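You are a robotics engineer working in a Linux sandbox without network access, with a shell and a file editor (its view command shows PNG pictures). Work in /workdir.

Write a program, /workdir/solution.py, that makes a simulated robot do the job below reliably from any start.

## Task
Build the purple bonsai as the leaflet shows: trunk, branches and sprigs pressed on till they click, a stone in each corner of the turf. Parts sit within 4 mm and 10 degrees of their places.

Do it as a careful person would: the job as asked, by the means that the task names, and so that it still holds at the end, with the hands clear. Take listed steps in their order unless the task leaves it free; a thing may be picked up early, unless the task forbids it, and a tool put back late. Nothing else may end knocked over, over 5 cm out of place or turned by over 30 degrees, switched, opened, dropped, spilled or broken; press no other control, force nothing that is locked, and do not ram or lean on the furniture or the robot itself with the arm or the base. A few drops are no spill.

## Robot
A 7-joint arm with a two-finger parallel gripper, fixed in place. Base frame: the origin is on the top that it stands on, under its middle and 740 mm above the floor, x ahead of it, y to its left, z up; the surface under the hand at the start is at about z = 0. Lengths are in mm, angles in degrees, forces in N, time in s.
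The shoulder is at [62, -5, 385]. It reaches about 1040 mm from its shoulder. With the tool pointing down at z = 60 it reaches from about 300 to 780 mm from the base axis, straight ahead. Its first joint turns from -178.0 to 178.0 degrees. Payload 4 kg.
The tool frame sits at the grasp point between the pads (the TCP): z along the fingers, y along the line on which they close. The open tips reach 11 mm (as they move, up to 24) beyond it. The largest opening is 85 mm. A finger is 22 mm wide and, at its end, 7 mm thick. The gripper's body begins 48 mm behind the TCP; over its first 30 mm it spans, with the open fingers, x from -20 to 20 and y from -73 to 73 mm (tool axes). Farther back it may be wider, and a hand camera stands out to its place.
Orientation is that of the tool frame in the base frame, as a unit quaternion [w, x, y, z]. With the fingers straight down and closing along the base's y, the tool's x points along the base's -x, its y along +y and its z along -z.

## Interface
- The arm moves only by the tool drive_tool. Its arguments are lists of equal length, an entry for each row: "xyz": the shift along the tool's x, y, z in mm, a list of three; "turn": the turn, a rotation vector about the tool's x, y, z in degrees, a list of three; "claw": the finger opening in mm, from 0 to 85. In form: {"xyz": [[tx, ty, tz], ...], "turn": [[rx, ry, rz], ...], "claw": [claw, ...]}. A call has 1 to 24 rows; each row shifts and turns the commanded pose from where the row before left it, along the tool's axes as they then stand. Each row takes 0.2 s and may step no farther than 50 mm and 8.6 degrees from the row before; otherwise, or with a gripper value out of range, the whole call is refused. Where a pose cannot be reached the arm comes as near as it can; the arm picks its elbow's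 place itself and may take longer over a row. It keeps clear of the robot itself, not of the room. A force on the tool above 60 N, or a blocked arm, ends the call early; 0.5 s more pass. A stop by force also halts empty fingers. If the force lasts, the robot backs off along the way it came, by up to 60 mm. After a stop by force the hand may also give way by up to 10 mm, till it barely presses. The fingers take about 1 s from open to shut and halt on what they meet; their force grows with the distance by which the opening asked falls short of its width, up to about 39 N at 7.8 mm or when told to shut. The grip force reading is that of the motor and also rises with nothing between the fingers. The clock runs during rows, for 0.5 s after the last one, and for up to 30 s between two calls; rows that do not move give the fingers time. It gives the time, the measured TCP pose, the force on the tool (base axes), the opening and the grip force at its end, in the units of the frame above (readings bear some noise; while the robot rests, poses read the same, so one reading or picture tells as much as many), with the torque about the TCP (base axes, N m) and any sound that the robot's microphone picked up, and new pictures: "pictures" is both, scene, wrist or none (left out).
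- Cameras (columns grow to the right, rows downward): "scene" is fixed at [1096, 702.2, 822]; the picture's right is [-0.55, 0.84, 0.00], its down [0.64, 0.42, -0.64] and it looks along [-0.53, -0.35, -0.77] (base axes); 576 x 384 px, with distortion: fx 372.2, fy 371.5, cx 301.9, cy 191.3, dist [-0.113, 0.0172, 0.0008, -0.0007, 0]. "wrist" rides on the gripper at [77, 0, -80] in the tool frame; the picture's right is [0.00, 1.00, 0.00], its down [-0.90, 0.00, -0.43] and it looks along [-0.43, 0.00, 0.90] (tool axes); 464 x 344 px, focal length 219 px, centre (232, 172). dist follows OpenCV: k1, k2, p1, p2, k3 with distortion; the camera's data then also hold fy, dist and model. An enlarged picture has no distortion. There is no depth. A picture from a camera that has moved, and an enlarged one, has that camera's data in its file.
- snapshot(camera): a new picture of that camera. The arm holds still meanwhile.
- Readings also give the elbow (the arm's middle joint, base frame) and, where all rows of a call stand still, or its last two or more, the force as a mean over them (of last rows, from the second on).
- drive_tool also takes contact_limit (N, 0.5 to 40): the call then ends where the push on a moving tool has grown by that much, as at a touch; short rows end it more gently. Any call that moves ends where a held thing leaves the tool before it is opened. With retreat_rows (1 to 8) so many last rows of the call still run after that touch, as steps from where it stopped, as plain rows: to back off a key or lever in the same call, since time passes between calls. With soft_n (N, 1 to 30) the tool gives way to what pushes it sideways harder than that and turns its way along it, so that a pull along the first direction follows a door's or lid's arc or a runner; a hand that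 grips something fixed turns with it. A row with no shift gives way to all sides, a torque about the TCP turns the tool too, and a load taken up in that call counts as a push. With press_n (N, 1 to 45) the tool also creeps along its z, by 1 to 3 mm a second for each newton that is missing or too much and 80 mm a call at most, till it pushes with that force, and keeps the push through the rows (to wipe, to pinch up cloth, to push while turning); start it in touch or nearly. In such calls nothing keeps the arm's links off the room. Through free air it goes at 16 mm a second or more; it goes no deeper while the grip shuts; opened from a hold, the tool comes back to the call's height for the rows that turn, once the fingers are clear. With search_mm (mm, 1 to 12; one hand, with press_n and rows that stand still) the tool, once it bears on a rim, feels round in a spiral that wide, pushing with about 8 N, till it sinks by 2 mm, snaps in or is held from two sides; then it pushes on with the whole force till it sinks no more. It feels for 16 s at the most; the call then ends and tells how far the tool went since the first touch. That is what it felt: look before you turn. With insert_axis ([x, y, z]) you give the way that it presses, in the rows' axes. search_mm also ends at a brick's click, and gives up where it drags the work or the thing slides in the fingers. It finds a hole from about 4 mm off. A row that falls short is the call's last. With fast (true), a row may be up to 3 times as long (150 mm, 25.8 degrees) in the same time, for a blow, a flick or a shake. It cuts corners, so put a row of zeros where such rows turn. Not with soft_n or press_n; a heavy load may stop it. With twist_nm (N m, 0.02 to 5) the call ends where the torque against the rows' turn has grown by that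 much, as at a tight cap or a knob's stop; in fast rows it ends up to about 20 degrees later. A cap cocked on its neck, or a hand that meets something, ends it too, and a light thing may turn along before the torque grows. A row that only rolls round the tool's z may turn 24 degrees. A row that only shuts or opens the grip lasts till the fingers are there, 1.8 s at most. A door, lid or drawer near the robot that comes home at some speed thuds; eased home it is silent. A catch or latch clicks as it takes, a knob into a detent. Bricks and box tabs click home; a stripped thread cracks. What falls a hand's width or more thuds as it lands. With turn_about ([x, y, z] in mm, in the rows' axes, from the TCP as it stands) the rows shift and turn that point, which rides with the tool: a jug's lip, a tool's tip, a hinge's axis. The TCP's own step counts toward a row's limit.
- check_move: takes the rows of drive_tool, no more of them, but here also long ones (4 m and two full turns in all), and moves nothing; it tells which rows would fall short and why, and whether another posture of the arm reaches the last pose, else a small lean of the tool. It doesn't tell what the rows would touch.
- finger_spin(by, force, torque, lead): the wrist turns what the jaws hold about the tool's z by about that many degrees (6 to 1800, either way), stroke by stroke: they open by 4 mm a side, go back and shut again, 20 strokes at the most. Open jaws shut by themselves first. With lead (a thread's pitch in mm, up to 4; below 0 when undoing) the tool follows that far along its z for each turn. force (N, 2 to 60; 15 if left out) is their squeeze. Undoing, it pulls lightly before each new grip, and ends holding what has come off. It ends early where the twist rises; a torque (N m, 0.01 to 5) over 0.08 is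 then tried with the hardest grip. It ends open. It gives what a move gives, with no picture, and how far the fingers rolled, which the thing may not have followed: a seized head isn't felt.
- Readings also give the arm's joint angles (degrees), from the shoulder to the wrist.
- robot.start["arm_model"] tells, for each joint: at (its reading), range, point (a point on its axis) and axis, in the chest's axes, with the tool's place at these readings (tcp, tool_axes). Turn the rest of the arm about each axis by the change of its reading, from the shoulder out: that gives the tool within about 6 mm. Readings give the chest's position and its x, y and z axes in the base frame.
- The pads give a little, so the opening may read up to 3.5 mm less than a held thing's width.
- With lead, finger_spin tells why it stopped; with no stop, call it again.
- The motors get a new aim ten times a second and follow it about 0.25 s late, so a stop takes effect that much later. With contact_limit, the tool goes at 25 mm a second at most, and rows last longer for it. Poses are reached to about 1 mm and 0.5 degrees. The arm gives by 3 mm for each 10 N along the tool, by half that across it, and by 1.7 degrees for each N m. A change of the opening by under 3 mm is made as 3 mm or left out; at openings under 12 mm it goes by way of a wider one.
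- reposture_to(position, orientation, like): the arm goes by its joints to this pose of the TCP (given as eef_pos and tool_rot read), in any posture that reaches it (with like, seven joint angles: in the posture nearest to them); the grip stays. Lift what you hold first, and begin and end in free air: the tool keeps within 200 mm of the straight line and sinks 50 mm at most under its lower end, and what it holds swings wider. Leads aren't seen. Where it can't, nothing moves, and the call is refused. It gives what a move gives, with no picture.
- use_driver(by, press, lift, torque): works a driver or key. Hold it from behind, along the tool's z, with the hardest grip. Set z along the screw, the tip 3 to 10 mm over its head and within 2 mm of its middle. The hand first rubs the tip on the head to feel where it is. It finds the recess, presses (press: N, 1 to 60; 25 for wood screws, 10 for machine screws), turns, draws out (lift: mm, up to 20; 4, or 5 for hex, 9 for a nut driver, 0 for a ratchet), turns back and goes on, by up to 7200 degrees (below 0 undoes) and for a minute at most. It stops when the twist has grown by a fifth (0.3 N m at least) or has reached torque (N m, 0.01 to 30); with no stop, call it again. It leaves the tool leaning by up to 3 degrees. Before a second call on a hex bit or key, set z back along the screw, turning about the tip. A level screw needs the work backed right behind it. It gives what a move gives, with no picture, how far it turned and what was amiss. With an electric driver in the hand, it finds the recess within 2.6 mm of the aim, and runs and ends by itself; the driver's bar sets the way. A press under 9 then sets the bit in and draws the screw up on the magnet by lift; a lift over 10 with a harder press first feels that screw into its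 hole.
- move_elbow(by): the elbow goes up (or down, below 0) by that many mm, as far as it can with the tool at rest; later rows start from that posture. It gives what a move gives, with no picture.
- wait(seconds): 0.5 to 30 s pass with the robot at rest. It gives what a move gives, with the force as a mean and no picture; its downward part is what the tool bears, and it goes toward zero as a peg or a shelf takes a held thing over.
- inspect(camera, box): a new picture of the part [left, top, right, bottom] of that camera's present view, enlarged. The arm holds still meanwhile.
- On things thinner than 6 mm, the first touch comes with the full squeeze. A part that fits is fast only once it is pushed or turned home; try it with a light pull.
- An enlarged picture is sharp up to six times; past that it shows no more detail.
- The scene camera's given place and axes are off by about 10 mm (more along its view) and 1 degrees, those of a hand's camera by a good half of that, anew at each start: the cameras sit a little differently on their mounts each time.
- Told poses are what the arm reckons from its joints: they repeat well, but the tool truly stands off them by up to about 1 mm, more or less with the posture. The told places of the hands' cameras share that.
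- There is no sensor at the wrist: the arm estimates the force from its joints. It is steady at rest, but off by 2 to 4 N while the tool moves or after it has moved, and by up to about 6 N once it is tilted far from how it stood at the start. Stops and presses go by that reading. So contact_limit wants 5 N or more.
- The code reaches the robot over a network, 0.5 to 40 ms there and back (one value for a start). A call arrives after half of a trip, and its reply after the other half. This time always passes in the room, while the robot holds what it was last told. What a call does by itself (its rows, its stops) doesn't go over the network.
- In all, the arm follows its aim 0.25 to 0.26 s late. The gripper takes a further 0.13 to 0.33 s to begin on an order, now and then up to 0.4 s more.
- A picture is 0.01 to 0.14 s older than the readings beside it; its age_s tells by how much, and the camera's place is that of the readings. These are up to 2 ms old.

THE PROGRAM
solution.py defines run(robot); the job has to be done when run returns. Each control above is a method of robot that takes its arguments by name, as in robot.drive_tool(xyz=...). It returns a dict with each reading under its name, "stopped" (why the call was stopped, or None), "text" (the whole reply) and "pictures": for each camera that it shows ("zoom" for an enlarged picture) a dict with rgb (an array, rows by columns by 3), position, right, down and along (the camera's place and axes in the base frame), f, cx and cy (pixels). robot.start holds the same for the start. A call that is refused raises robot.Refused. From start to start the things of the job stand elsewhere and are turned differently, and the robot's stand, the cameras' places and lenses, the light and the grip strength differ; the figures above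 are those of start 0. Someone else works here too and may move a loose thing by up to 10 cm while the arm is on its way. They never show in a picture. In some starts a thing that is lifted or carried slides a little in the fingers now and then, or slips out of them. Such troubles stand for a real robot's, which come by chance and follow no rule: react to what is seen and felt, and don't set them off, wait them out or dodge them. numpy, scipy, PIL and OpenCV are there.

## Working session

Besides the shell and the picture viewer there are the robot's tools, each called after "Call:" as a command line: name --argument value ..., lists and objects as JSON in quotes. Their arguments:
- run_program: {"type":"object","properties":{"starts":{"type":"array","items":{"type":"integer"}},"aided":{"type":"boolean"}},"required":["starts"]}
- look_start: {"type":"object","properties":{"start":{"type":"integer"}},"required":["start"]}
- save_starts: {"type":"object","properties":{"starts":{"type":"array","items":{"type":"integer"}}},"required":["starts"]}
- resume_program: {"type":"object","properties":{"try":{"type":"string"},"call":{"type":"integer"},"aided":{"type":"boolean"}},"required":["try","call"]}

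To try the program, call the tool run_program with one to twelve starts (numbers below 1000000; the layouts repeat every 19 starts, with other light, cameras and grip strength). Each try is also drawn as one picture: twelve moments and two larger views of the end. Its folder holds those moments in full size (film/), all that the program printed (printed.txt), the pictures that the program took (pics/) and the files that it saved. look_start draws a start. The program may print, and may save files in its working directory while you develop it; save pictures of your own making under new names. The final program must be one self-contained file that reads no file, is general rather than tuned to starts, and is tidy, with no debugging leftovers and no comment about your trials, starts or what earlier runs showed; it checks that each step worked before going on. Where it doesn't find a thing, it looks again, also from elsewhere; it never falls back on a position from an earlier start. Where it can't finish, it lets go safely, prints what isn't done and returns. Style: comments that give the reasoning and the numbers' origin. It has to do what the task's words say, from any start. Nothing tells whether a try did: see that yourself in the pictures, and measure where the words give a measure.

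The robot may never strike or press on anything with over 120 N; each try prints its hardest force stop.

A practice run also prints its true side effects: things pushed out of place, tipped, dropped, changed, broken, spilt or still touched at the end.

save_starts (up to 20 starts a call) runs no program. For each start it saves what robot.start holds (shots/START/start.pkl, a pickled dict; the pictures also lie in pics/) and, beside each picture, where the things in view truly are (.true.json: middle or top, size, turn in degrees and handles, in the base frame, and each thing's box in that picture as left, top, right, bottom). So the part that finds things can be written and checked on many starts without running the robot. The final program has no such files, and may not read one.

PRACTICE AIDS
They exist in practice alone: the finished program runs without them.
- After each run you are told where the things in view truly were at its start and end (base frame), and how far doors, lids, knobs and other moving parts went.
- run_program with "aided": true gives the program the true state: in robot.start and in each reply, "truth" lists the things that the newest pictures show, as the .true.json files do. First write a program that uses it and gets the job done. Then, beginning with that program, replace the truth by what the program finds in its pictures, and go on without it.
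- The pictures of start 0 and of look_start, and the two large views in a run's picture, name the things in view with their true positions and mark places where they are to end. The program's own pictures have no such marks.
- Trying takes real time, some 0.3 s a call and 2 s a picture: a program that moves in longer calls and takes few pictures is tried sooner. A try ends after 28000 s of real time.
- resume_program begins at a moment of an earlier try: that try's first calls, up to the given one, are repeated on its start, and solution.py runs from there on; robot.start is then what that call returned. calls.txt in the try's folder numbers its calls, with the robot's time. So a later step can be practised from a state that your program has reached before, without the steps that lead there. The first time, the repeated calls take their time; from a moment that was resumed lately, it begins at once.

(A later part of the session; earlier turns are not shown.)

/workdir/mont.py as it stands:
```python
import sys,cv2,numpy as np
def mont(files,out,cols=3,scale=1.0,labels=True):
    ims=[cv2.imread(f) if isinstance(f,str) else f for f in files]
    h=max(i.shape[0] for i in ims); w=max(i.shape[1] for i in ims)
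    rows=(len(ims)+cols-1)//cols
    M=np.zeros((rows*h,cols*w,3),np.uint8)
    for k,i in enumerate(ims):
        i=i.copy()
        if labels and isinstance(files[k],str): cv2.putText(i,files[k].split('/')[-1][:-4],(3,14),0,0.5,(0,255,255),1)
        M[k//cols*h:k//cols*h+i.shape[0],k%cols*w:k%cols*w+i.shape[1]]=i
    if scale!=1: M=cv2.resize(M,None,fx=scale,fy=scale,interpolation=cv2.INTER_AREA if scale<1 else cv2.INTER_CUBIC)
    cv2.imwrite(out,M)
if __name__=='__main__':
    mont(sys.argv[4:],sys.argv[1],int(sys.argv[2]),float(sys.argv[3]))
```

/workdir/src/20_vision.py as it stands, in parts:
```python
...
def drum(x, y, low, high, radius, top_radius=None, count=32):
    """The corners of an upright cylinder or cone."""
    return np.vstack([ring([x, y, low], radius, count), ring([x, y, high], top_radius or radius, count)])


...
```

```bash
cd /workdir && cat dev.py exp/util.py tmp/parts.py tmp/t7.py
```

```text
# offline helpers
import sys,os,glob,pickle,json,time
src=''.join(open(f).read() for f in sorted(glob.glob('/workdir/src/*.py')))
exec(compile(src,'src','exec'),globals())
from mont import mont
np.set_printoptions(precision=2,suppress=True,linewidth=170)
def logview(p,mount=None,bias=0):
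    if p['cam']=='scene': return View(p)
    tool=shifted(told_camera(p)@inv(NOMINAL_MOUNT),-np.asarray(bias))
    return View(p,tool,NOMINAL_MOUNT if mount is None else mount,p['grip'])
def draw(view,bodies,k=1,gamma=0.7,fitted=True):
    keep=view.pose,view.tool
    if fitted and hasattr(view,'fitted'):
        if view.tool is not None: view.tool=view.fitted@inv(view.pose)@view.tool
        view.pose=view.fitted
    im=(255*(view.rgb[...,::-1]/255)**gamma).astype(np.uint8)
    im=cv2.resize(im,None,fx=k,fy=k,interpolation=cv2.INTER_CUBIC)
    o=outline(view,bodies,3)
    if o is not None:
        for u in view.project(o['point'])[0]:
            u=(u+.5)*k-.5; im[int(round(u[1])),int(round(u[0]))]=(255,255,0)
            if k>1: im[int(round(u[1])),int(round(u[0]))-1]=(255,255,0)
    view.pose,view.tool=keep
    return im
def six(M,N=None): 
    N=NOMINAL_MOUNT if N is None else N
    return np.r_[M[:3,3]-N[:3,3],rotvec(M[:3,:3]@N[:3,:3].T)]
def baviews(R,tags):
    ba=pickle.load(open('/workdir/tmp/ba.pkl','rb'))[R]
    L=[p for p in pickle.load(open(f'/workdir/runs/{R}/log.pkl','rb')) if p['cam']=='wrist']
    V=[]
    for p,C in zip(L,ba['cams']):
        if p['tag'] in tags: V.append(View(p,C@inv(ba['mount']),ba['mount'],p['grip']))
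    return V
def shapefit(make,theta,sigma,sets,reaches,extra=None,hand=hand_body,view_play=ARM_PLAY,verbose=True):
    """sets: list of (body,views[,others]); joint GN over theta, body poses, view jitter + dilation"""
    theta=np.array(theta,float); t0=theta.copy(); nt=len(theta); sigma=np.broadcast_to(sigma,theta.shape)
    allv=[v for s in sets for v in s[1]]; cam0={id(v):(v.pose,v.tool) for v in allv}; jit={id(v):np.zeros(7) for v in allv}
    for reach in reaches:
        shape=make(theta); alts=[make(theta+0.05*np.eye(nt)[k]) for k in range(nt)]
        N=nt+6*len(sets)+7*len(allv); H=np.zeros((N,N)); g=np.zeros(N)
        H[range(nt),range(nt)]=sigma**-2.; g[:nt]=(t0-theta)/sigma**2
        if extra:
            e0=extra(theta); E=np.array([(extra(theta+0.05*np.eye(nt)[k])-e0)/0.05 for k in range(nt)]).T; H[:nt,:nt]+=E.T@E; g[:nt]-=E.T@e0
        c=nt+6*len(sets); errs=[]
        for si,s in enumerate(sets):
            b=s[0]; b.shape=shape; sl=slice(nt+6*si,nt+6*si+6); H[sl,sl]+=np.diag(b.play**-2.)
            for v in s[1]:
                pl=np.r_[view_play,0.4]; H[c:c+7,c:c+7]+=np.diag(pl**-2.); g[c:c+7]-=jit[id(v)]/pl**2
                o=measure_outline(v,[b]+(list(s[2]) if len(s)>2 else [])+([hand(v.opening)] if v.tool is not None else []),reach)
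                if o is not None:
                    o={k:x[o['body']==0] for k,x in o.items()}; T=b.placed(v); eye=apply(inv(T),v.pose[:3,3]); n=len(o['offset'])
                    def pts(sh):
                        P=[p[1] for p in sh.pieces(eye)]; st=np.cumsum([0]+[len(p) for p in P])[o['piece']]; P=np.vstack(P)
                        return P[st+o['corners'][:,0]]*(1-o['share'][:,None])+P[st+o['corners'][:,1]]*o['share'][:,None]
                    if n:
                        p0=pts(shape); pull=o['pull']@T[:3,:3]; J=np.zeros((n,N))
                        for k in range(nt): J[:,k]=np.sum((pts(alts[k])-p0)*pull,1)/0.05
                        J[:,sl]=twist_rows(o,slice(None),T[:3,3],v.tool[:3,:3] if b.held else np.eye(3))
                        if not b.held: J[:,c:c+6]=-twist_rows(o,slice(None),v.pose[:3,3])
                        J[:,c+6]=1; e=o['offset']-jit[id(v)][6]; wd=np.maximum(.3*reach*o['scale'],.5); w=o['clear']/(1+(e/wd)**2)**2/np.maximum(wd,1)**2
                        H+=J.T@(J*w[:,None]); g+=J.T@(w*e); errs+=list((e/o['scale'])[o['clear']>.5])
                c+=7
        d=np.linalg.solve(H,g); theta+=d[:nt]; c=nt+6*len(sets)
        for si,s in enumerate(sets):
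            s[0].pose=nudged(s[0].pose,d[nt+6*si:nt+6*si+6])
            for v in s[1]:
                jit[id(v)]+=d[c:c+7]; c+=7; C,Tl=cam0[id(v)]; v.pose=nudged(C,jit[id(v)])
                if Tl is not None: v.tool=v.pose@inv(C)@Tl
    if verbose: print('median err mm',np.median(np.abs(errs)),len(errs),'dil',np.mean([j[6] for j in jit.values()]),'jit',np.std([j[:6] for j in jit.values()],0))
    for s in sets: s[0].shape=make(theta)
    return theta,np.sqrt(np.diag(np.linalg.inv(H)))[:nt]
def rect(v,T,xr,yr,res,grid=10,gamma=1):
    X,Y=np.meshgrid(np.arange(*xr,res),np.arange(yr[1],yr[0],-res)); P=np.stack([X,Y,0*X],-1)@T[:3,:3].T+T[:3,3]
    im=(255*(sample(v.rgb,v.project(P)[0],0)[...,::-1]/255)**gamma).astype(np.uint8).copy()
    if grid:
        for x in np.arange(np.ceil(xr[0]/grid)*grid,xr[1],grid): u=int((x-xr[0])/res); im[::2,u]=(255,255,0); cv2.putText(im,'%d'%x,(u,10),0,.33,(0,0,255))
        for y in np.arange(np.floor(yr[1]/grid)*grid,yr[0],-grid): u=int((yr[1]-y)/res); im[u,::2]=(255,255,0); cv2.putText(im,'%d'%y,(0,u),0,.33,(0,0,255))
    return im
import pickle, time
np.set_printoptions(precision=1,suppress=True,linewidth=170)
MOUNT = pose([77,0,-80], np.array([[0,1,0],[-0.9026,0,-0.4305],[-0.4305,0,0.9026]]).T)
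def tool_of(r):
    w,x,y,z=r['tool_rot']; return pose(r['eef_pos'],Rotation.from_quat([x,y,z,w]).as_matrix())
def quat(T):
    x,y,z,w=Rotation.from_matrix(T[:3,:3]).as_quat(); return [float(w),float(x),float(y),float(z)]
class Dev:
    def __init__(s,robot):
        s.robot=robot; s.K=Kinematics(robot.start); s.r=robot.start; s.log=[]; s.claw=85
    def T(s): return tool_of(s.r)
    def q(s): return np.array(s.r['joint angles'])
    def best(s,T,sw=(0,-20,20,-40,40)):
        Q=s.K.postures(T[None],sw)[0]; Q=Q[s.K.slack(Q)>4]
        if not len(Q): return None
        Q,e=s.K.refine(T,Q); Q=Q[e<1]
        if not len(Q): return None
        return Q[np.argmin((np.abs(Q-s.q())*[1,1,1,1,.5,.5,.3]).sum(1)+np.abs(Q[:,2]))]
    def go(s,T):
        q=s.best(T)
        if q is None: print('no ik'); return False
        t=s.r['t']
        try: s.r=s.robot.reposture_to(position=T[:3,3].tolist(),orientation=quat(T),like=q.tolist())
        except s.robot.Refused as e: print('refused',e); return False
        print('go',T[:3,3],'err %.2f %.2f'%gap(T,s.T()),'dq',s.q()-q,'dt %.1f'%(s.r['t']-t),s.r['stopped'])
        return True
    def view(s,P,D,az,el,roll=0):
        along=heading(az,-el); right=unit(np.cross(along,UP)) if el<89 else heading(az-90)
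        C=pose(np.array(P)-D*along,np.stack([right,np.cross(along,right),along],1)@rot([0,0,roll]))
        return s.go(C@inv(MOUNT))
    def keep(s,p,tag,cam):
        p=dict(p); p.update(tag=tag,tool=s.T(),cam=cam,q=s.q(),grip=s.r['grip_width']); s.log.append(p); return p
    def snap(s,tag,cam='wrist'):
        r=s.robot.snapshot(camera=cam); return s.keep(r['pictures'][cam],tag,cam)
    def zoom(s,tag,P,half,cam='wrist'):
        if cam=='wrist': C=s.T()@MOUNT; f,cx,cy,W,H=219.1,232,172,464,344
        else:
            p=s.robot.start['pictures']['scene']; C=pose(p['position'],np.stack([p['right'],p['down'],p['along']],1)); f,cx,cy,W,H=p['f'],p['cx'],p['cy'],576,384
        c=apply(inv(C),np.array(P,float)); x=c[:2]/c[2]
        if cam=='scene': r2=x@x; x=x*(1+p['dist'][0]*r2+p['dist'][1]*r2*r2)
        u,v=f*x+[cx,cy]; h=f*half/c[2]; w=h*W/H
        r=s.robot.inspect(camera=cam,box=[float(max(u-w,0)),float(max(v-h,0)),float(min(u+w,W)),float(min(v+h,H))])
        return s.keep(r['pictures']['zoom'],tag,cam)
    def line(s,T,step=30,claw=None,**kw):
        A=s.T(); d,a=gap(A,T); n=int(max(1,np.ceil(d/step),np.ceil(a/8)))
        if claw is not None: s.claw=claw
        xyz=[];turn=[];prev=A
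        for k in range(1,n+1):
            B=between(A,T,k/n); D=inv(prev)@B; xyz.append(D[:3,3].tolist()); turn.append(rotvec(D[:3,:3]).tolist()); prev=B
        s.r=s.robot.drive_tool(xyz=xyz,turn=turn,claw=[s.claw]*n,**kw)
        print('line',T[:3,3],'err',s.T()[:3,3]-T[:3,3],'%.2f'%gap(T,s.T())[1],'q',s.q(),'F',s.r['ft_force'],s.r['stopped'])
    def grip(s,w):
        s.claw=w; s.r=s.robot.drive_tool(xyz=[[0,0,0]],turn=[[0,0,0]],claw=[w]); print('grip',w,s.r['grip_width'],s.r['gripper_force'])
    def save(s): pickle.dump(s.log,open('log.pkl','wb'))
import sys; sys.path.insert(0,'/workdir')
from dev import *
# common: socket r, collar h, socket h, pin r, pin len, cup top r, cup low r, cup h
def twig(x,y,z,c): # z = cup top
    return [('green',drum(x,y,z,z+c[4],c[3],count=16)),('black',drum(x,y,z-c[7],z,c[6],c[5],count=16))]
def branch_solids(col,c,pins):
    return [(col,drum(0,0,0,c[1],c[0]+c[8])),('black',drum(0,0,c[1],c[2],c[0]))]+sum([twig(*p,c) for p in pins],[])
def trunk_solids(c,t):
    # t: base r, base h, collar r, collar h, cup low r, cup h, tip xyz, red xyz, yellow xyz, blue xyz (collar tops)
    s=[('black',drum(0,0,0,t[1],t[0]))]+twig(*t[6:9],c)
    for col,(x,y,z) in zip(('red','yellow','blue'),np.reshape(t[9:18],(3,3))):
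        s+=[(col,drum(x,y,z-t[3],z,t[2])),('black',drum(x,y,z-t[3]-t[5],z-t[3],t[4],t[2]-.4)),('hidden',drum(x,y,z,z+12.5,6,count=8))]
    return s
COL=dict(long='red',short='yellow',forked='blue')
from parts import *
ba=pickle.load(open('tmp/ba.pkl','rb'))['006_start0']
L=pickle.load(open('runs/004_start0/log.pkl','rb')); S=pickle.load(open('tmp/skel2.pkl','rb'))
ims=[]; out={}; c0=S['forked']['t'][:9]
for tag in ('forked','short','long','trunk'):
    V=[logview(p,ba['mount'],ba['bias']) for p in L if p['tag']==tag and p['cam']=='wrist']; s=S[tag]
    b=Body(None,s['T'],[1,1,1,2,2,2]); n0=len(s['t']); cuts=np.cumsum([len(l) for l in s['limbs']])[:-1]
    for l in s['limbs']: l[:,3]+=.7
    lim=lambda t: np.split(t[n0:].reshape(-1,4),cuts)
    if tag!='trunk': make=lambda t: Shape(branch_solids(COL[tag],t[:9],t[9:18].reshape(3,3)),lim(t)); sg=np.r_[[.5,2,2,.3,2,.7,.7,1,.2],[10,.01,10],[10]*6]
    else: make=lambda t: Shape(trunk_solids(c0,t[:18]),lim(t)); sg=np.r_[2,4,1,2,2,2,[10]*12]; sg[10]=.01
    t=np.r_[s['t'],np.vstack(s['limbs']).ravel()]; sg=np.r_[sg,np.tile([1.5,1.5,1.5,1],len(t[n0:])//4)]
    extra=lambda t: np.concatenate([(np.diff(l,2,axis=0)/[.7,.7,.7,.5]).ravel() for l in lim(t)])
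    for rs in ((2,2,1.5),(1.5,1,1,.7,.7)): t,sd=shapefit(make,t,sg,[(b,V)],rs,extra,verbose=rs[0]<2)
    print(tag,t[:n0],'tilt',angle_between(b.pose[:3,2],UP),'az x',azimuth_of(b.pose[:3,0]),b.pose[:3,3],[len(l) for l in lim(t)])
    out[tag]=dict(T=b.pose,t=t[:n0],limbs=lim(t))
    ims+=[draw(v,[b]) for v in V[1:5]]
pickle.dump(out,open('tmp/skel3.pkl','wb')); mont(ims,'tmp/m.png',4,1)
```

```bash
cd /workdir && cat tmp/t5.py tmp/t6.py tmp/t4.py tmp/ba.py; cat exp/e1.py exp/e3.py; python3 -c "
import pickle,numpy as np
np.set_printoptions(precision=1,suppress=True,linewidth=170)
S=pickle.load(open('tmp/skel.pkl','rb'))
for k,v in S.items(): print(k,{a:(b if a!='limbs' else [len(l) for l in b]) for a,b in v.items()})
"
```

```text
import sys; sys.path.insert(0,'/workdir')
from dev import *
from scipy.sparse.csgraph import dijkstra
from scipy.sparse import coo_matrix
ba=pickle.load(open('tmp/ba.pkl','rb'))['006_start0']
L=pickle.load(open('runs/004_start0/log.pkl','rb'))
def masks(v):
    R,G,B=cv2.GaussianBlur(v.rgb,(0,0),1).transpose(2,0,1)
    m=dict(green=(G>R+8)&(G>B+15),red=(R>2.2*G)&(R>70),yellow=(G>2.2*B)&(R>80)&(G>.6*R),blue=(B>R+30))
    m['all']=((R<105)&(R-B<22))|m['green']|m['red']|m['yellow']|m['blue']|(R<45)
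    m['all']=ndimage.binary_fill_holes(ndimage.binary_closing(m['all'],iterations=2))
    return m
out={}; ims=[]
for tag,P,h,col in (('long',[885,226,50],70,'red'),('forked',[732,135,23],65,'blue'),('short',[598,395,26],70,'yellow'),('trunk',[884,372,45],105,None)):
    V=[logview(p,ba['mount'],ba['bias']) for p in L if p['tag']==tag and p['cam']=='wrist']
    ax=[np.arange(P[0]-h,P[0]+h,1.5),np.arange(P[1]-h,P[1]+h,1.5),np.arange(-3,100,1.5)]
    G=np.stack(np.meshgrid(*ax,indexing='ij'),-1); F=np.full(G.shape[:3],99.); C={k:np.zeros(G.shape[:3]) for k in('green','red','yellow','blue')}; cnt=0
    for v in V:
        m=masks(v); uv,z=v.project(G); vis=v.shows(G); cnt=cnt+vis
        sd=(ndimage.distance_transform_edt(m['all'])-ndimage.distance_transform_edt(~m['all'])).astype(np.float32)
        F=np.minimum(F,np.where(vis,sample(sd,uv)*z/v.focal[0],99))
        for k in C: C[k]+=sample(m[k].astype(np.float32),uv,0)
    F[cnt<3]=-9
    def blobs(k,fr=.6):
        lab,n=ndimage.label((C[k]>=fr*cnt)&(F>-1.)); bl=sorted([G[lab==i+1] for i in range(n)],key=len,reverse=True); return bl
    pins=blobs('green')[:3 if col else 1]
    if col:
        c=blobs(col,.5)[0].mean(0); z=0
        for p in pins: u=np.linalg.svd(p-p.mean(0))[2][0]; z=z+u*np.sign(u@(p.mean(0)-c))
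        z=unit(z) if tag!='long' else UP; far=max(pins,key=lambda p:norm(np.cross(p.mean(0)-c,z))).mean(0)
        T=pose(c-5*z,frame_zy(z,np.cross(z,far-c)))
        ends=[p.mean(0)-9*z for p in pins]; root=c+20*z
    else:
        cs={k:blobs(k,.5)[0].mean(0) for k in('red','yellow','blue')}
        big=G[F>np.max(F)-1.5]; c=big[norm(big-pins[0].mean(0))>140].mean(0); z=unit(pins[0].mean(0)-c); T=pose(c-18*z,frame_zy(z,np.cross(z,cs['yellow']-cs['red'])))
        ends=[pins[0].mean(0)-9*z]+[cs[k]-7*z for k in cs]; root=c+18*z
        print({k:apply(inv(T),x) for k,x in cs.items()},F.max())
    print(tag,'pins',apply(inv(T),[p.mean(0) for p in pins]),[len(p) for p in pins],'z',z)
    X=G[F>-1.2]; w=np.maximum(F[F>-1.2],.3); tr=cKDTree(X); pr=tr.query_pairs(2.7,output_type='ndarray')
    cost=norm(X[pr[:,0]]-X[pr[:,1]])/(w[pr[:,0]]+w[pr[:,1]])**3
    d,pred=dijkstra(coo_matrix((cost,(pr[:,0],pr[:,1])),(len(X),)*2),False,tr.query(root)[1],True)
    paths=[]
    for e in ends:
        i=tr.query(e)[1]; p=[]
        while i>=0: p.append(i); i=pred[i]
        paths.append(p[::-1])
    paths.sort(key=len,reverse=True); limbs=[]
    for k,p in enumerate(paths):
        if k:
            dd=cKDTree(X[paths[0]]).query(X[p])[0]; p=p[max(np.nonzero(dd<2.5)[0].max(),0):]
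        Q=np.c_[apply(inv(T),X[p]),w[p]]; Q=ndimage.gaussian_filter1d(Q,1.5,axis=0,mode='nearest'); s=np.r_[0,np.cumsum(norm(np.diff(Q[:,:3],axis=0)))]
        n=int(s[-1]/5)+2; limbs.append(np.array([np.interp(np.linspace(0,s[-1],n),s,Q[:,j]) for j in range(4)]).T)
    out[tag]=dict(T=T,limbs=limbs,pins=apply(inv(T),[p.mean(0) for p in pins]),cs=None if col else {k:apply(inv(T),x) for k,x in cs.items()})
    b=Body(Shape([],limbs),T); ims+=[draw(v,[b]) for v in V[1:5]]
pickle.dump(out,open('tmp/skel.pkl','wb'))
mont(ims,'tmp/m.png',4,.8)
from parts import *
ba=pickle.load(open('tmp/ba.pkl','rb'))['006_start0']
L=pickle.load(open('runs/004_start0/log.pkl','rb')); S=pickle.load(open('tmp/skel.pkl','rb'))
c0=np.array([10,10,24,1.9,11,5.5,4,6,.3]); ims=[]; out={}
for tag in ('forked','short','long','trunk'):
    V=[logview(p,ba['mount'],ba['bias']) for p in L if p['tag']==tag and p['cam']=='wrist']; s=S[tag]
    b=Body(None,s['T'],[5,5,5,8,8,8]); occ=Body(Shape([('hidden',p[1]) for p in Shape([],s['limbs']).pieces(np.array([0,0,1e4]))][:0]),s['T'])
    limbw=[np.c_[apply(s['T'],l[:,:3]),l[:,3]] for l in s['limbs']]; others=[Body(Shape([],limbw),np.eye(4))]
    if tag!='trunk':
        pins=s['pins']-[0,0,5.5]; k=np.argmin(np.abs(pins[:,1])); pins=np.roll(pins,-k,0)
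        make=lambda t: Shape(branch_solids(COL[tag],t[:9],t[9:].reshape(3,3)))
        t=np.r_[c0,pins.ravel()]; sg=np.r_[[.5,2,2,.3,2,.7,.7,1,.2],[10,.01,10],[10]*6]
    else:
        make=lambda t: Shape(trunk_solids(c0,t)); t=np.r_[16,35,10,7,6,6,s['pins'][0]-[0,0,5.5],np.ravel([s['cs'][k]+[0,0,3.5] for k in('red','yellow','blue')])]; sg=np.r_[2,4,1,2,2,2,[10]*12]; sg[10]=.01
    for rs in ((6,5,4,3,3),(3,2,2,1.5,1.5),(1.5,1,1,.7,.7)): t,sd=shapefit(make,t,sg,[(b,V,others)],rs,verbose=rs[0]<2)
    print(tag,t,'\n  sd',sd,'tilt',angle_between(b.pose[:3,2],UP),'az x',azimuth_of(b.pose[:3,0]),b.pose[:3,3])
    if tag=='forked': c0=t[:9]
    out[tag]=dict(T=b.pose,t=t,limbs=[np.c_[apply(inv(b.pose),l[:,:3]),l[:,3]] for l in limbw])
    ims+=[draw(v,[b]+others) for v in V[1:5]]
pickle.dump(out,open('tmp/skel2.pkl','wb')); mont(ims,'tmp/m.png',4,1)
import sys; sys.path.insert(0,'/workdir')
from dev import *
def rounded(a,b,r,z):
    A=np.arange(0,91,15.0); return np.vstack([[sx*(a-r),sy*(b-r),z]+r*heading(A+q*90) for q,(sx,sy) in enumerate([(1,1),(-1,1),(-1,-1),(1,-1)])])
def make(t):
    a,b,r,z1,z0,a2,b2,dx,dy,dz,dr,ch=t
    return Shape([('white',np.vstack([rounded(a-ch,b-ch,r-ch,z1),rounded(a,b,r,z1-ch),rounded(a,b,r,z0)])),('hidden',np.vstack([rounded(a2,b2,r,z0),rounded(a2-8,b2-8,r,0)])),('grey',drum(dx,dy,dz-.2,dz,dr))])
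sets=[]
for R,(x,y,a) in {'006_start0':(520,240,180),'006_start5':(536,-228,119),'006_start10':(520,140,180),'006_start18':(272,494,-58)}.items():
    sets.append((Body(None,pose([x,y,0],rot([0,0,a])),[5,5,.001,.001,.001,5]),baviews(R,('calz',))))
t=[115,70,16,72,62,108,63,-13,0,68,18,1.5]
t,sd=shapefit(make,t,[3,3,4,10,10,.01,.01,5,5,10,3,1],sets,(6,4,3,2,1.5,1,1,.7,.7)); print(t,sd)
for b,V in sets: print(b.pose[:3,3],azimuth_of(b.pose[:3,0]))
b,V=sets[1]
mont([draw(v,[b,hand_body(85)],1,1.3) for v in V[:4]]+[rect(v,b.pose@pose([0,0,t[3]]),(-125,125),(-90,90),.54,20,1.3) for v in V[:2]]+[rect(V[0],b.pose@pose([0,0,82]),(-45,15),(-22,22),.13,5),rect(V[1],b.pose@pose([t[7],0,0],frame_zy(-EX,UP)),(-30,30),(50,95),.13,5)],'tmp/m.png',4)
pickle.dump([s[0].pose for s in sets],open('tmp/pl.pkl','wb'))
import sys; sys.path.insert(0,'/workdir')
from dev import *
sift=cv2.SIFT_create(1200,enable_precise_upscale=True,contrastThreshold=0.02)
out={}
for R in ['006_start0','006_start5','006_start10','006_start18']:
    L=[p for p in pickle.load(open(f'runs/{R}/log.pkl','rb')) if p['cam']=='wrist']
    B=np.array([(told_camera(p)@inv(NOMINAL_MOUNT))[:3,3]-p['tool'][:3,3] for p in L]); bias=np.median(B,0); print(R,'bias',bias,B.std(0))
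    V=[logview(p,bias=bias) for p in L]
    pid=np.cumsum([p['tag']!='calz' for p in L])-1
    F=[]
    for p in L:
        m=np.full((344,464),255,np.uint8)
        if p['tag']!='calz': m[215:]=0
        F.append(sift.detectAndCompute(cv2.cvtColor(p['rgb'],cv2.COLOR_RGB2GRAY),m))
    I=[];J=[];A=[];Bq=[];W=[]
    for i in range(len(V)):
        for j in range(i+1,len(V)):
            if norm(V[i].pose[:3,3]-V[j].pose[:3,3])<40: continue
            m=cv2.BFMatcher().knnMatch(F[i][1],F[j][1],k=2); m=sorted([a for a,b in m if a.distance<.75*b.distance],key=lambda a:a.distance)[:60]
            if len(m)<8: continue
            a=V[i].rays(np.array([F[i][0][x.queryIdx].pt for x in m])); b=V[j].rays(np.array([F[j][0][x.trainIdx].pt for x in m]))
            t=V[j].pose[:3,3]-V[i].pose[:3,3]; ok=np.abs(unit(np.cross(a,b))@t)<25
            I+=[i]*ok.sum(); J+=[j]*ok.sum(); A+=list(a[ok]@V[i].pose[:3,:3]); Bq+=list(b[ok]@V[j].pose[:3,:3]); W+=[np.hypot(.25/V[i].focal[0],.25/V[j].focal[0])]*ok.sum()
    I,J,A,Bq,W=map(np.array,(I,J,A,Bq,W)); n=pid.max()+1
    def cams(x): 
        M=nudged(NOMINAL_MOUNT,x[:6]); return np.array([nudged(v.tool,x[6+6*k:12+6*k])@M for v,k in zip(V,pid)])
    def res(x,sc):
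        C=cams(x); a=np.einsum('nij,nj->ni',C[I,:3,:3],A); b=np.einsum('nij,nj->ni',C[J,:3,:3],Bq); t=unit(C[J,:3,3]-C[I,:3,3])
        e=np.sum(np.cross(a,b)*t,1)/np.sqrt((norm(np.cross(t,a))**2+norm(np.cross(t,b))**2)/2)/W
        e=np.sign(e)*sc*np.sqrt(np.log1p((e/sc)**2))
        return np.r_[e*.7,x[:6]/MOUNT_PLAY,(x[6:].reshape(-1,6)/ARM_PLAY).ravel()]
    x=np.zeros(6+6*n)
    for sc in (10,3,1.5): r=least_squares(res,x,args=(sc,),max_nfev=25); x=r.x
    sd=np.sqrt(np.diag(np.linalg.inv(r.jac.T@r.jac)))
    print(len(I),'mount',x[:6],'sd',sd[:6],'med',np.median(np.abs(r.fun[:len(I)])),'jit',x[6:].reshape(-1,6).std(0))
    out[R]=dict(mount=nudged(NOMINAL_MOUNT,x[:6]),bias=bias,cams=cams(x))
pickle.dump(out,open('tmp/ba.pkl','wb'))
def run(robot):
    d=Dev(robot); t0=time.time()
    d.keep(robot.start['pictures']['scene'],'start','scene')
    d.line(shifted(d.T(),[0,200,30])); print(d.r['text'])
    P=[530,240,70]
    for az,el,roll,D in [(20,90,0,300),(110,90,0,300),(-70,90,0,300),(20,60,0,320),(-40,55,0,320),(80,60,0,320),(200,65,0,320),(20,70,0,230)]:
        if d.view(P,D,az,el,roll): d.snap('planter'); d.zoom('planter',P,45)
    for tag,P,h in (('long',[885,226,50],65),('trunk',[884,372,45],95),('forked',[732,135,23],58),('short',[598,395,26],60)):
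        for az,el in [(15,40),(15,65),(-25,45),(55,55),(15,88),(-60,45),(-110,55),(110,70),(190,65)]:
            if tag=='forked' and az==110: continue
            if d.view(P,290,az,el): d.zoom(tag,P,h)
        d.zoom(tag,P,h,'scene')
    d.save(); print(d.r['text']); print(time.time()-t0)
def run(robot):
    d=Dev(robot); t0=time.time()
    d.keep(robot.start['pictures']['scene'],'start','scene')
    T=robot.start['truth']; T=T['things'] if isinstance(T,dict) else T
    P=np.array([t['centre'] for t in T if t['name']=='tree planter'][0]); P[2]=70
    az=azimuth_of(P)
    def rest(): d.r=robot.wait(seconds=0.5)
    d.line(shifted(d.T(),[0,0,60]))
    def tool_axes(a,tilt,roll): return frame_zy(heading(a,tilt-90),heading(a+90))@rot([0,0,roll])
    for a,r,tilt,roll in [(az,430,0,0),(az,600,25,180),(az,430,0,180),(az+40,380,0,180),(az+80,380,0,180)]:
        if d.go(pose(heading(a)*r+[0,0,400],tool_axes(a,tilt,roll))): rest(); d.snap('over')
    d.snap('over','scene')
    for tilt,roll,D in [(0,180,330),(40,180,300),(0,90,300),(25,90,260),(0,0,330),(-15,0,260),(20,-90,300),(0,-90,260)]:
        R=tool_axes(az,tilt,roll); C=pose([0,0,0],R)@MOUNT
        T=pose(P-D*C[:3,2]-C[:3,3],R)
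        if d.go(T): rest(); d.snap('cal'); d.zoom('calz',P,125)
    d.save(); print(time.time()-t0)
long {'T': array([[  1. ,  -0.1,   0. , 829.4],
       [  0.1,   1. ,   0. , 216.4],
       [ -0. ,   0. ,   1. ,  10.2],
       [  0. ,   0. ,   0. ,   1. ]]), 'limbs': [25, 9, 10], 'pins': array([[ 66.5,  35.4,  62.4],
       [108.4,   0. ,  48.3],
       [ 59.6, -32.9,  68.4]]), 'cs': None}
forked {'T': array([[ -0.3,   0.5,  -0.8, 774.6],
       [ -0.8,  -0.6,   0. , 166.7],
       [ -0.5,   0.7,   0.6,  25.1],
       [  0. ,   0. ,   0. ,   1. ]]), 'limbs': [20, 8, 9], 'pins': array([[ 80.2,  -0. ,  38.9],
       [ 33.8,  20.7,  66.2],
       [ 45.9, -40. ,  57. ]]), 'cs': None}
short {'T': array([[ -0. ,   1. ,  -0.2, 600.3],
       [ -1. ,  -0.1,  -0.2, 440.9],
       [ -0.2,   0.2,   0.9,  -1.2],
       [  0. ,   0. ,   0. ,   1. ]]), 'limbs': [22, 9, 10], 'pins': array([[ 81.7,   0. ,  46.3],
       [ 46.2,  41.6,  62.1],
       [ 33.2, -25.3,  64.1]]), 'cs': None}
trunk {'T': array([[ -0.3,  -0. ,  -0.9, 963.4],
       [ -0.9,   0.2,   0.3, 343.3],
       [  0.2,   1. ,  -0.1,  30.4],
       [  0. ,   0. ,   0. ,   1. ]]), 'limbs': [28, 13, 11, 9], 'pins': array([[ -0. ,   0. , 167.6]]), 'cs': {'red': array([-36.2,   6.8,  52.1]), 'yellow': array([49.3,  6.8, 71.9]), 'blue': array([-1.6, 52.7, 88.7])}}
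```

View /workdir/tmp/m.png

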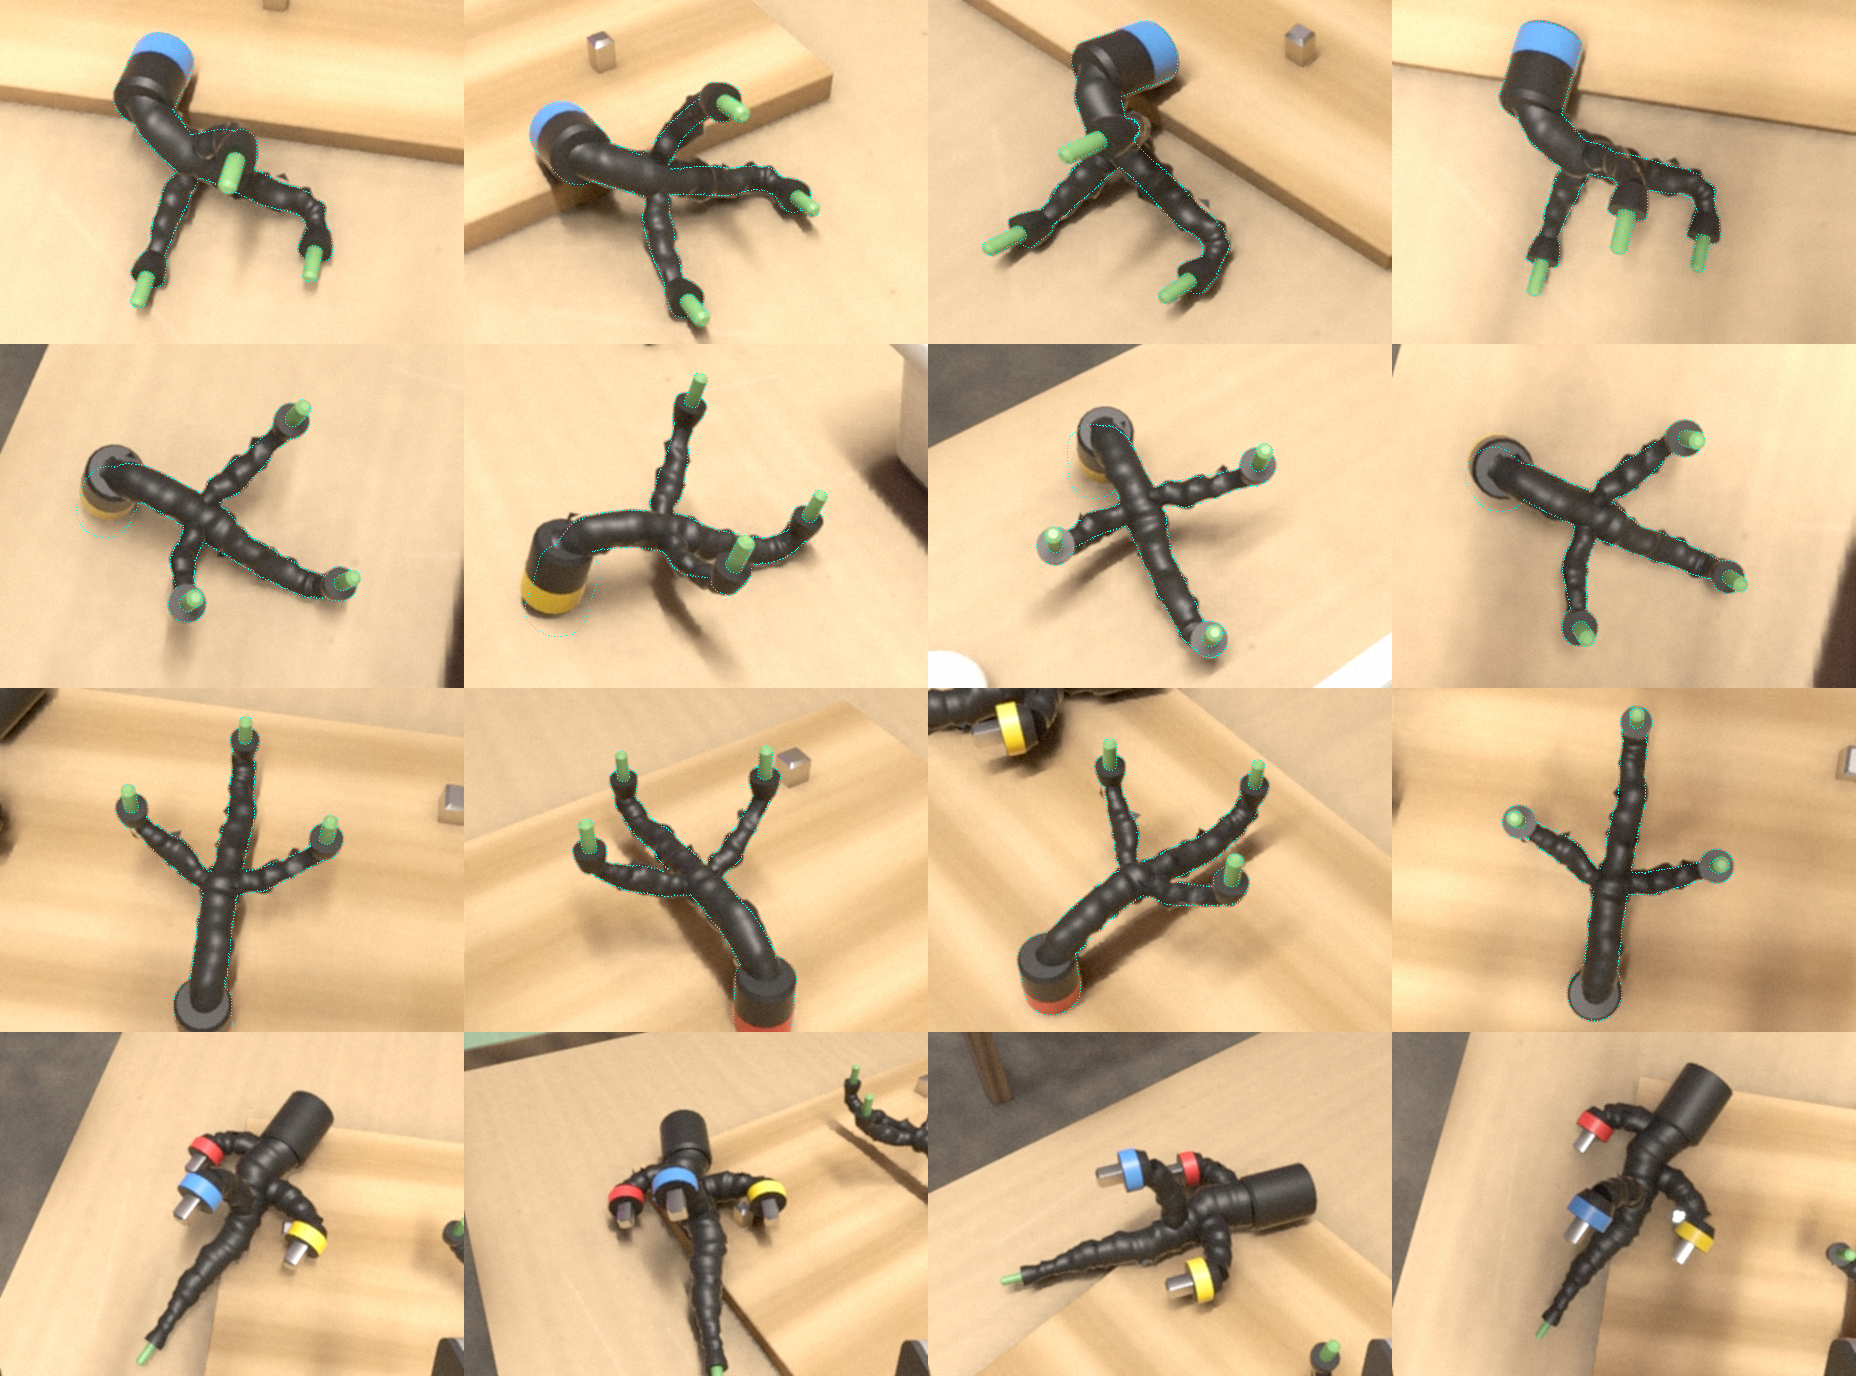

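```bash
cd /workdir && cat > tmp/parts.py <<'EOF'
import sys; sys.path.insert(0,'/workdir')
from dev import *
# common: socket r, collar h, socket h, pin r, pin len, cup top r, cup low r, cup h, collar extra r
def twig(x,y,z,c): # z = cup top
    return [('green',drum(x,y,z,z+c[4],c[3],count=16)),('black',drum(x,y,z-c[7],z,c[6],c[5],count=16))]
def branch_solids(col,c,pins):
    return [(col,drum(0,0,0,c[1],c[0]+c[8])),('black',drum(0,0,c[1],c[2],c[0]))]+sum([twig(*p,c) for p in pins],[])
def trunk_solids(c,t):
    # t: base r, base h, collar r, collar h, cup low r, cup h, tip xyz, red xyz, yellow xyz, blue xyz (collar tops)
    s=[('black',drum(0,0,0,t[1],t[0]))]+twig(*t[6:9],c)
    for col,(x,y,z) in zip(('red','yellow','blue'),np.reshape(t[9:18],(3,3))):
        s+=[(col,drum(x,y,z-t[3],z,t[2])),('black',drum(x,y,z-t[3]-t[5],z-t[3],t[4],t[2]-.4)),('hidden',drum(x,y,z,z+12.5,6,count=8))]
    return s
COL=dict(long='red',short='yellow',forked='blue')
EOF
cat > tmp/z1.py <<'EOF'
from parts import *
L=pickle.load(open('runs/004_start0/log.pkl','rb'))
ims=[]
def crop(tag,i,box,k=4):
    p=[p for p in L if p['tag']==tag and p['cam']=='wrist'][i]; x,y,w,h=box
    im=(255*(p['rgb'][y:y+h,x:x+w,::-1]/255.)**.6).astype(np.uint8); ims.append(cv2.resize(im,None,fx=k,fy=k,interpolation=cv2.INTER_CUBIC))
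crop('short',2,(40,160,120,120)); crop('long',2,(240,224,120,120)); crop('forked',4,(90,10,120,120));crop('long',3,(70,224,120,120))
crop('trunk',3,(150,100,120,120)); crop('trunk',3,(210,180,120,120));crop('trunk',2,(130,120,120,120));crop('trunk',3,(280,100,120,120))
mont(ims,'tmp/m.png',4,1)
EOF
python3 tmp/z1.py
```

```text
(no output)
```

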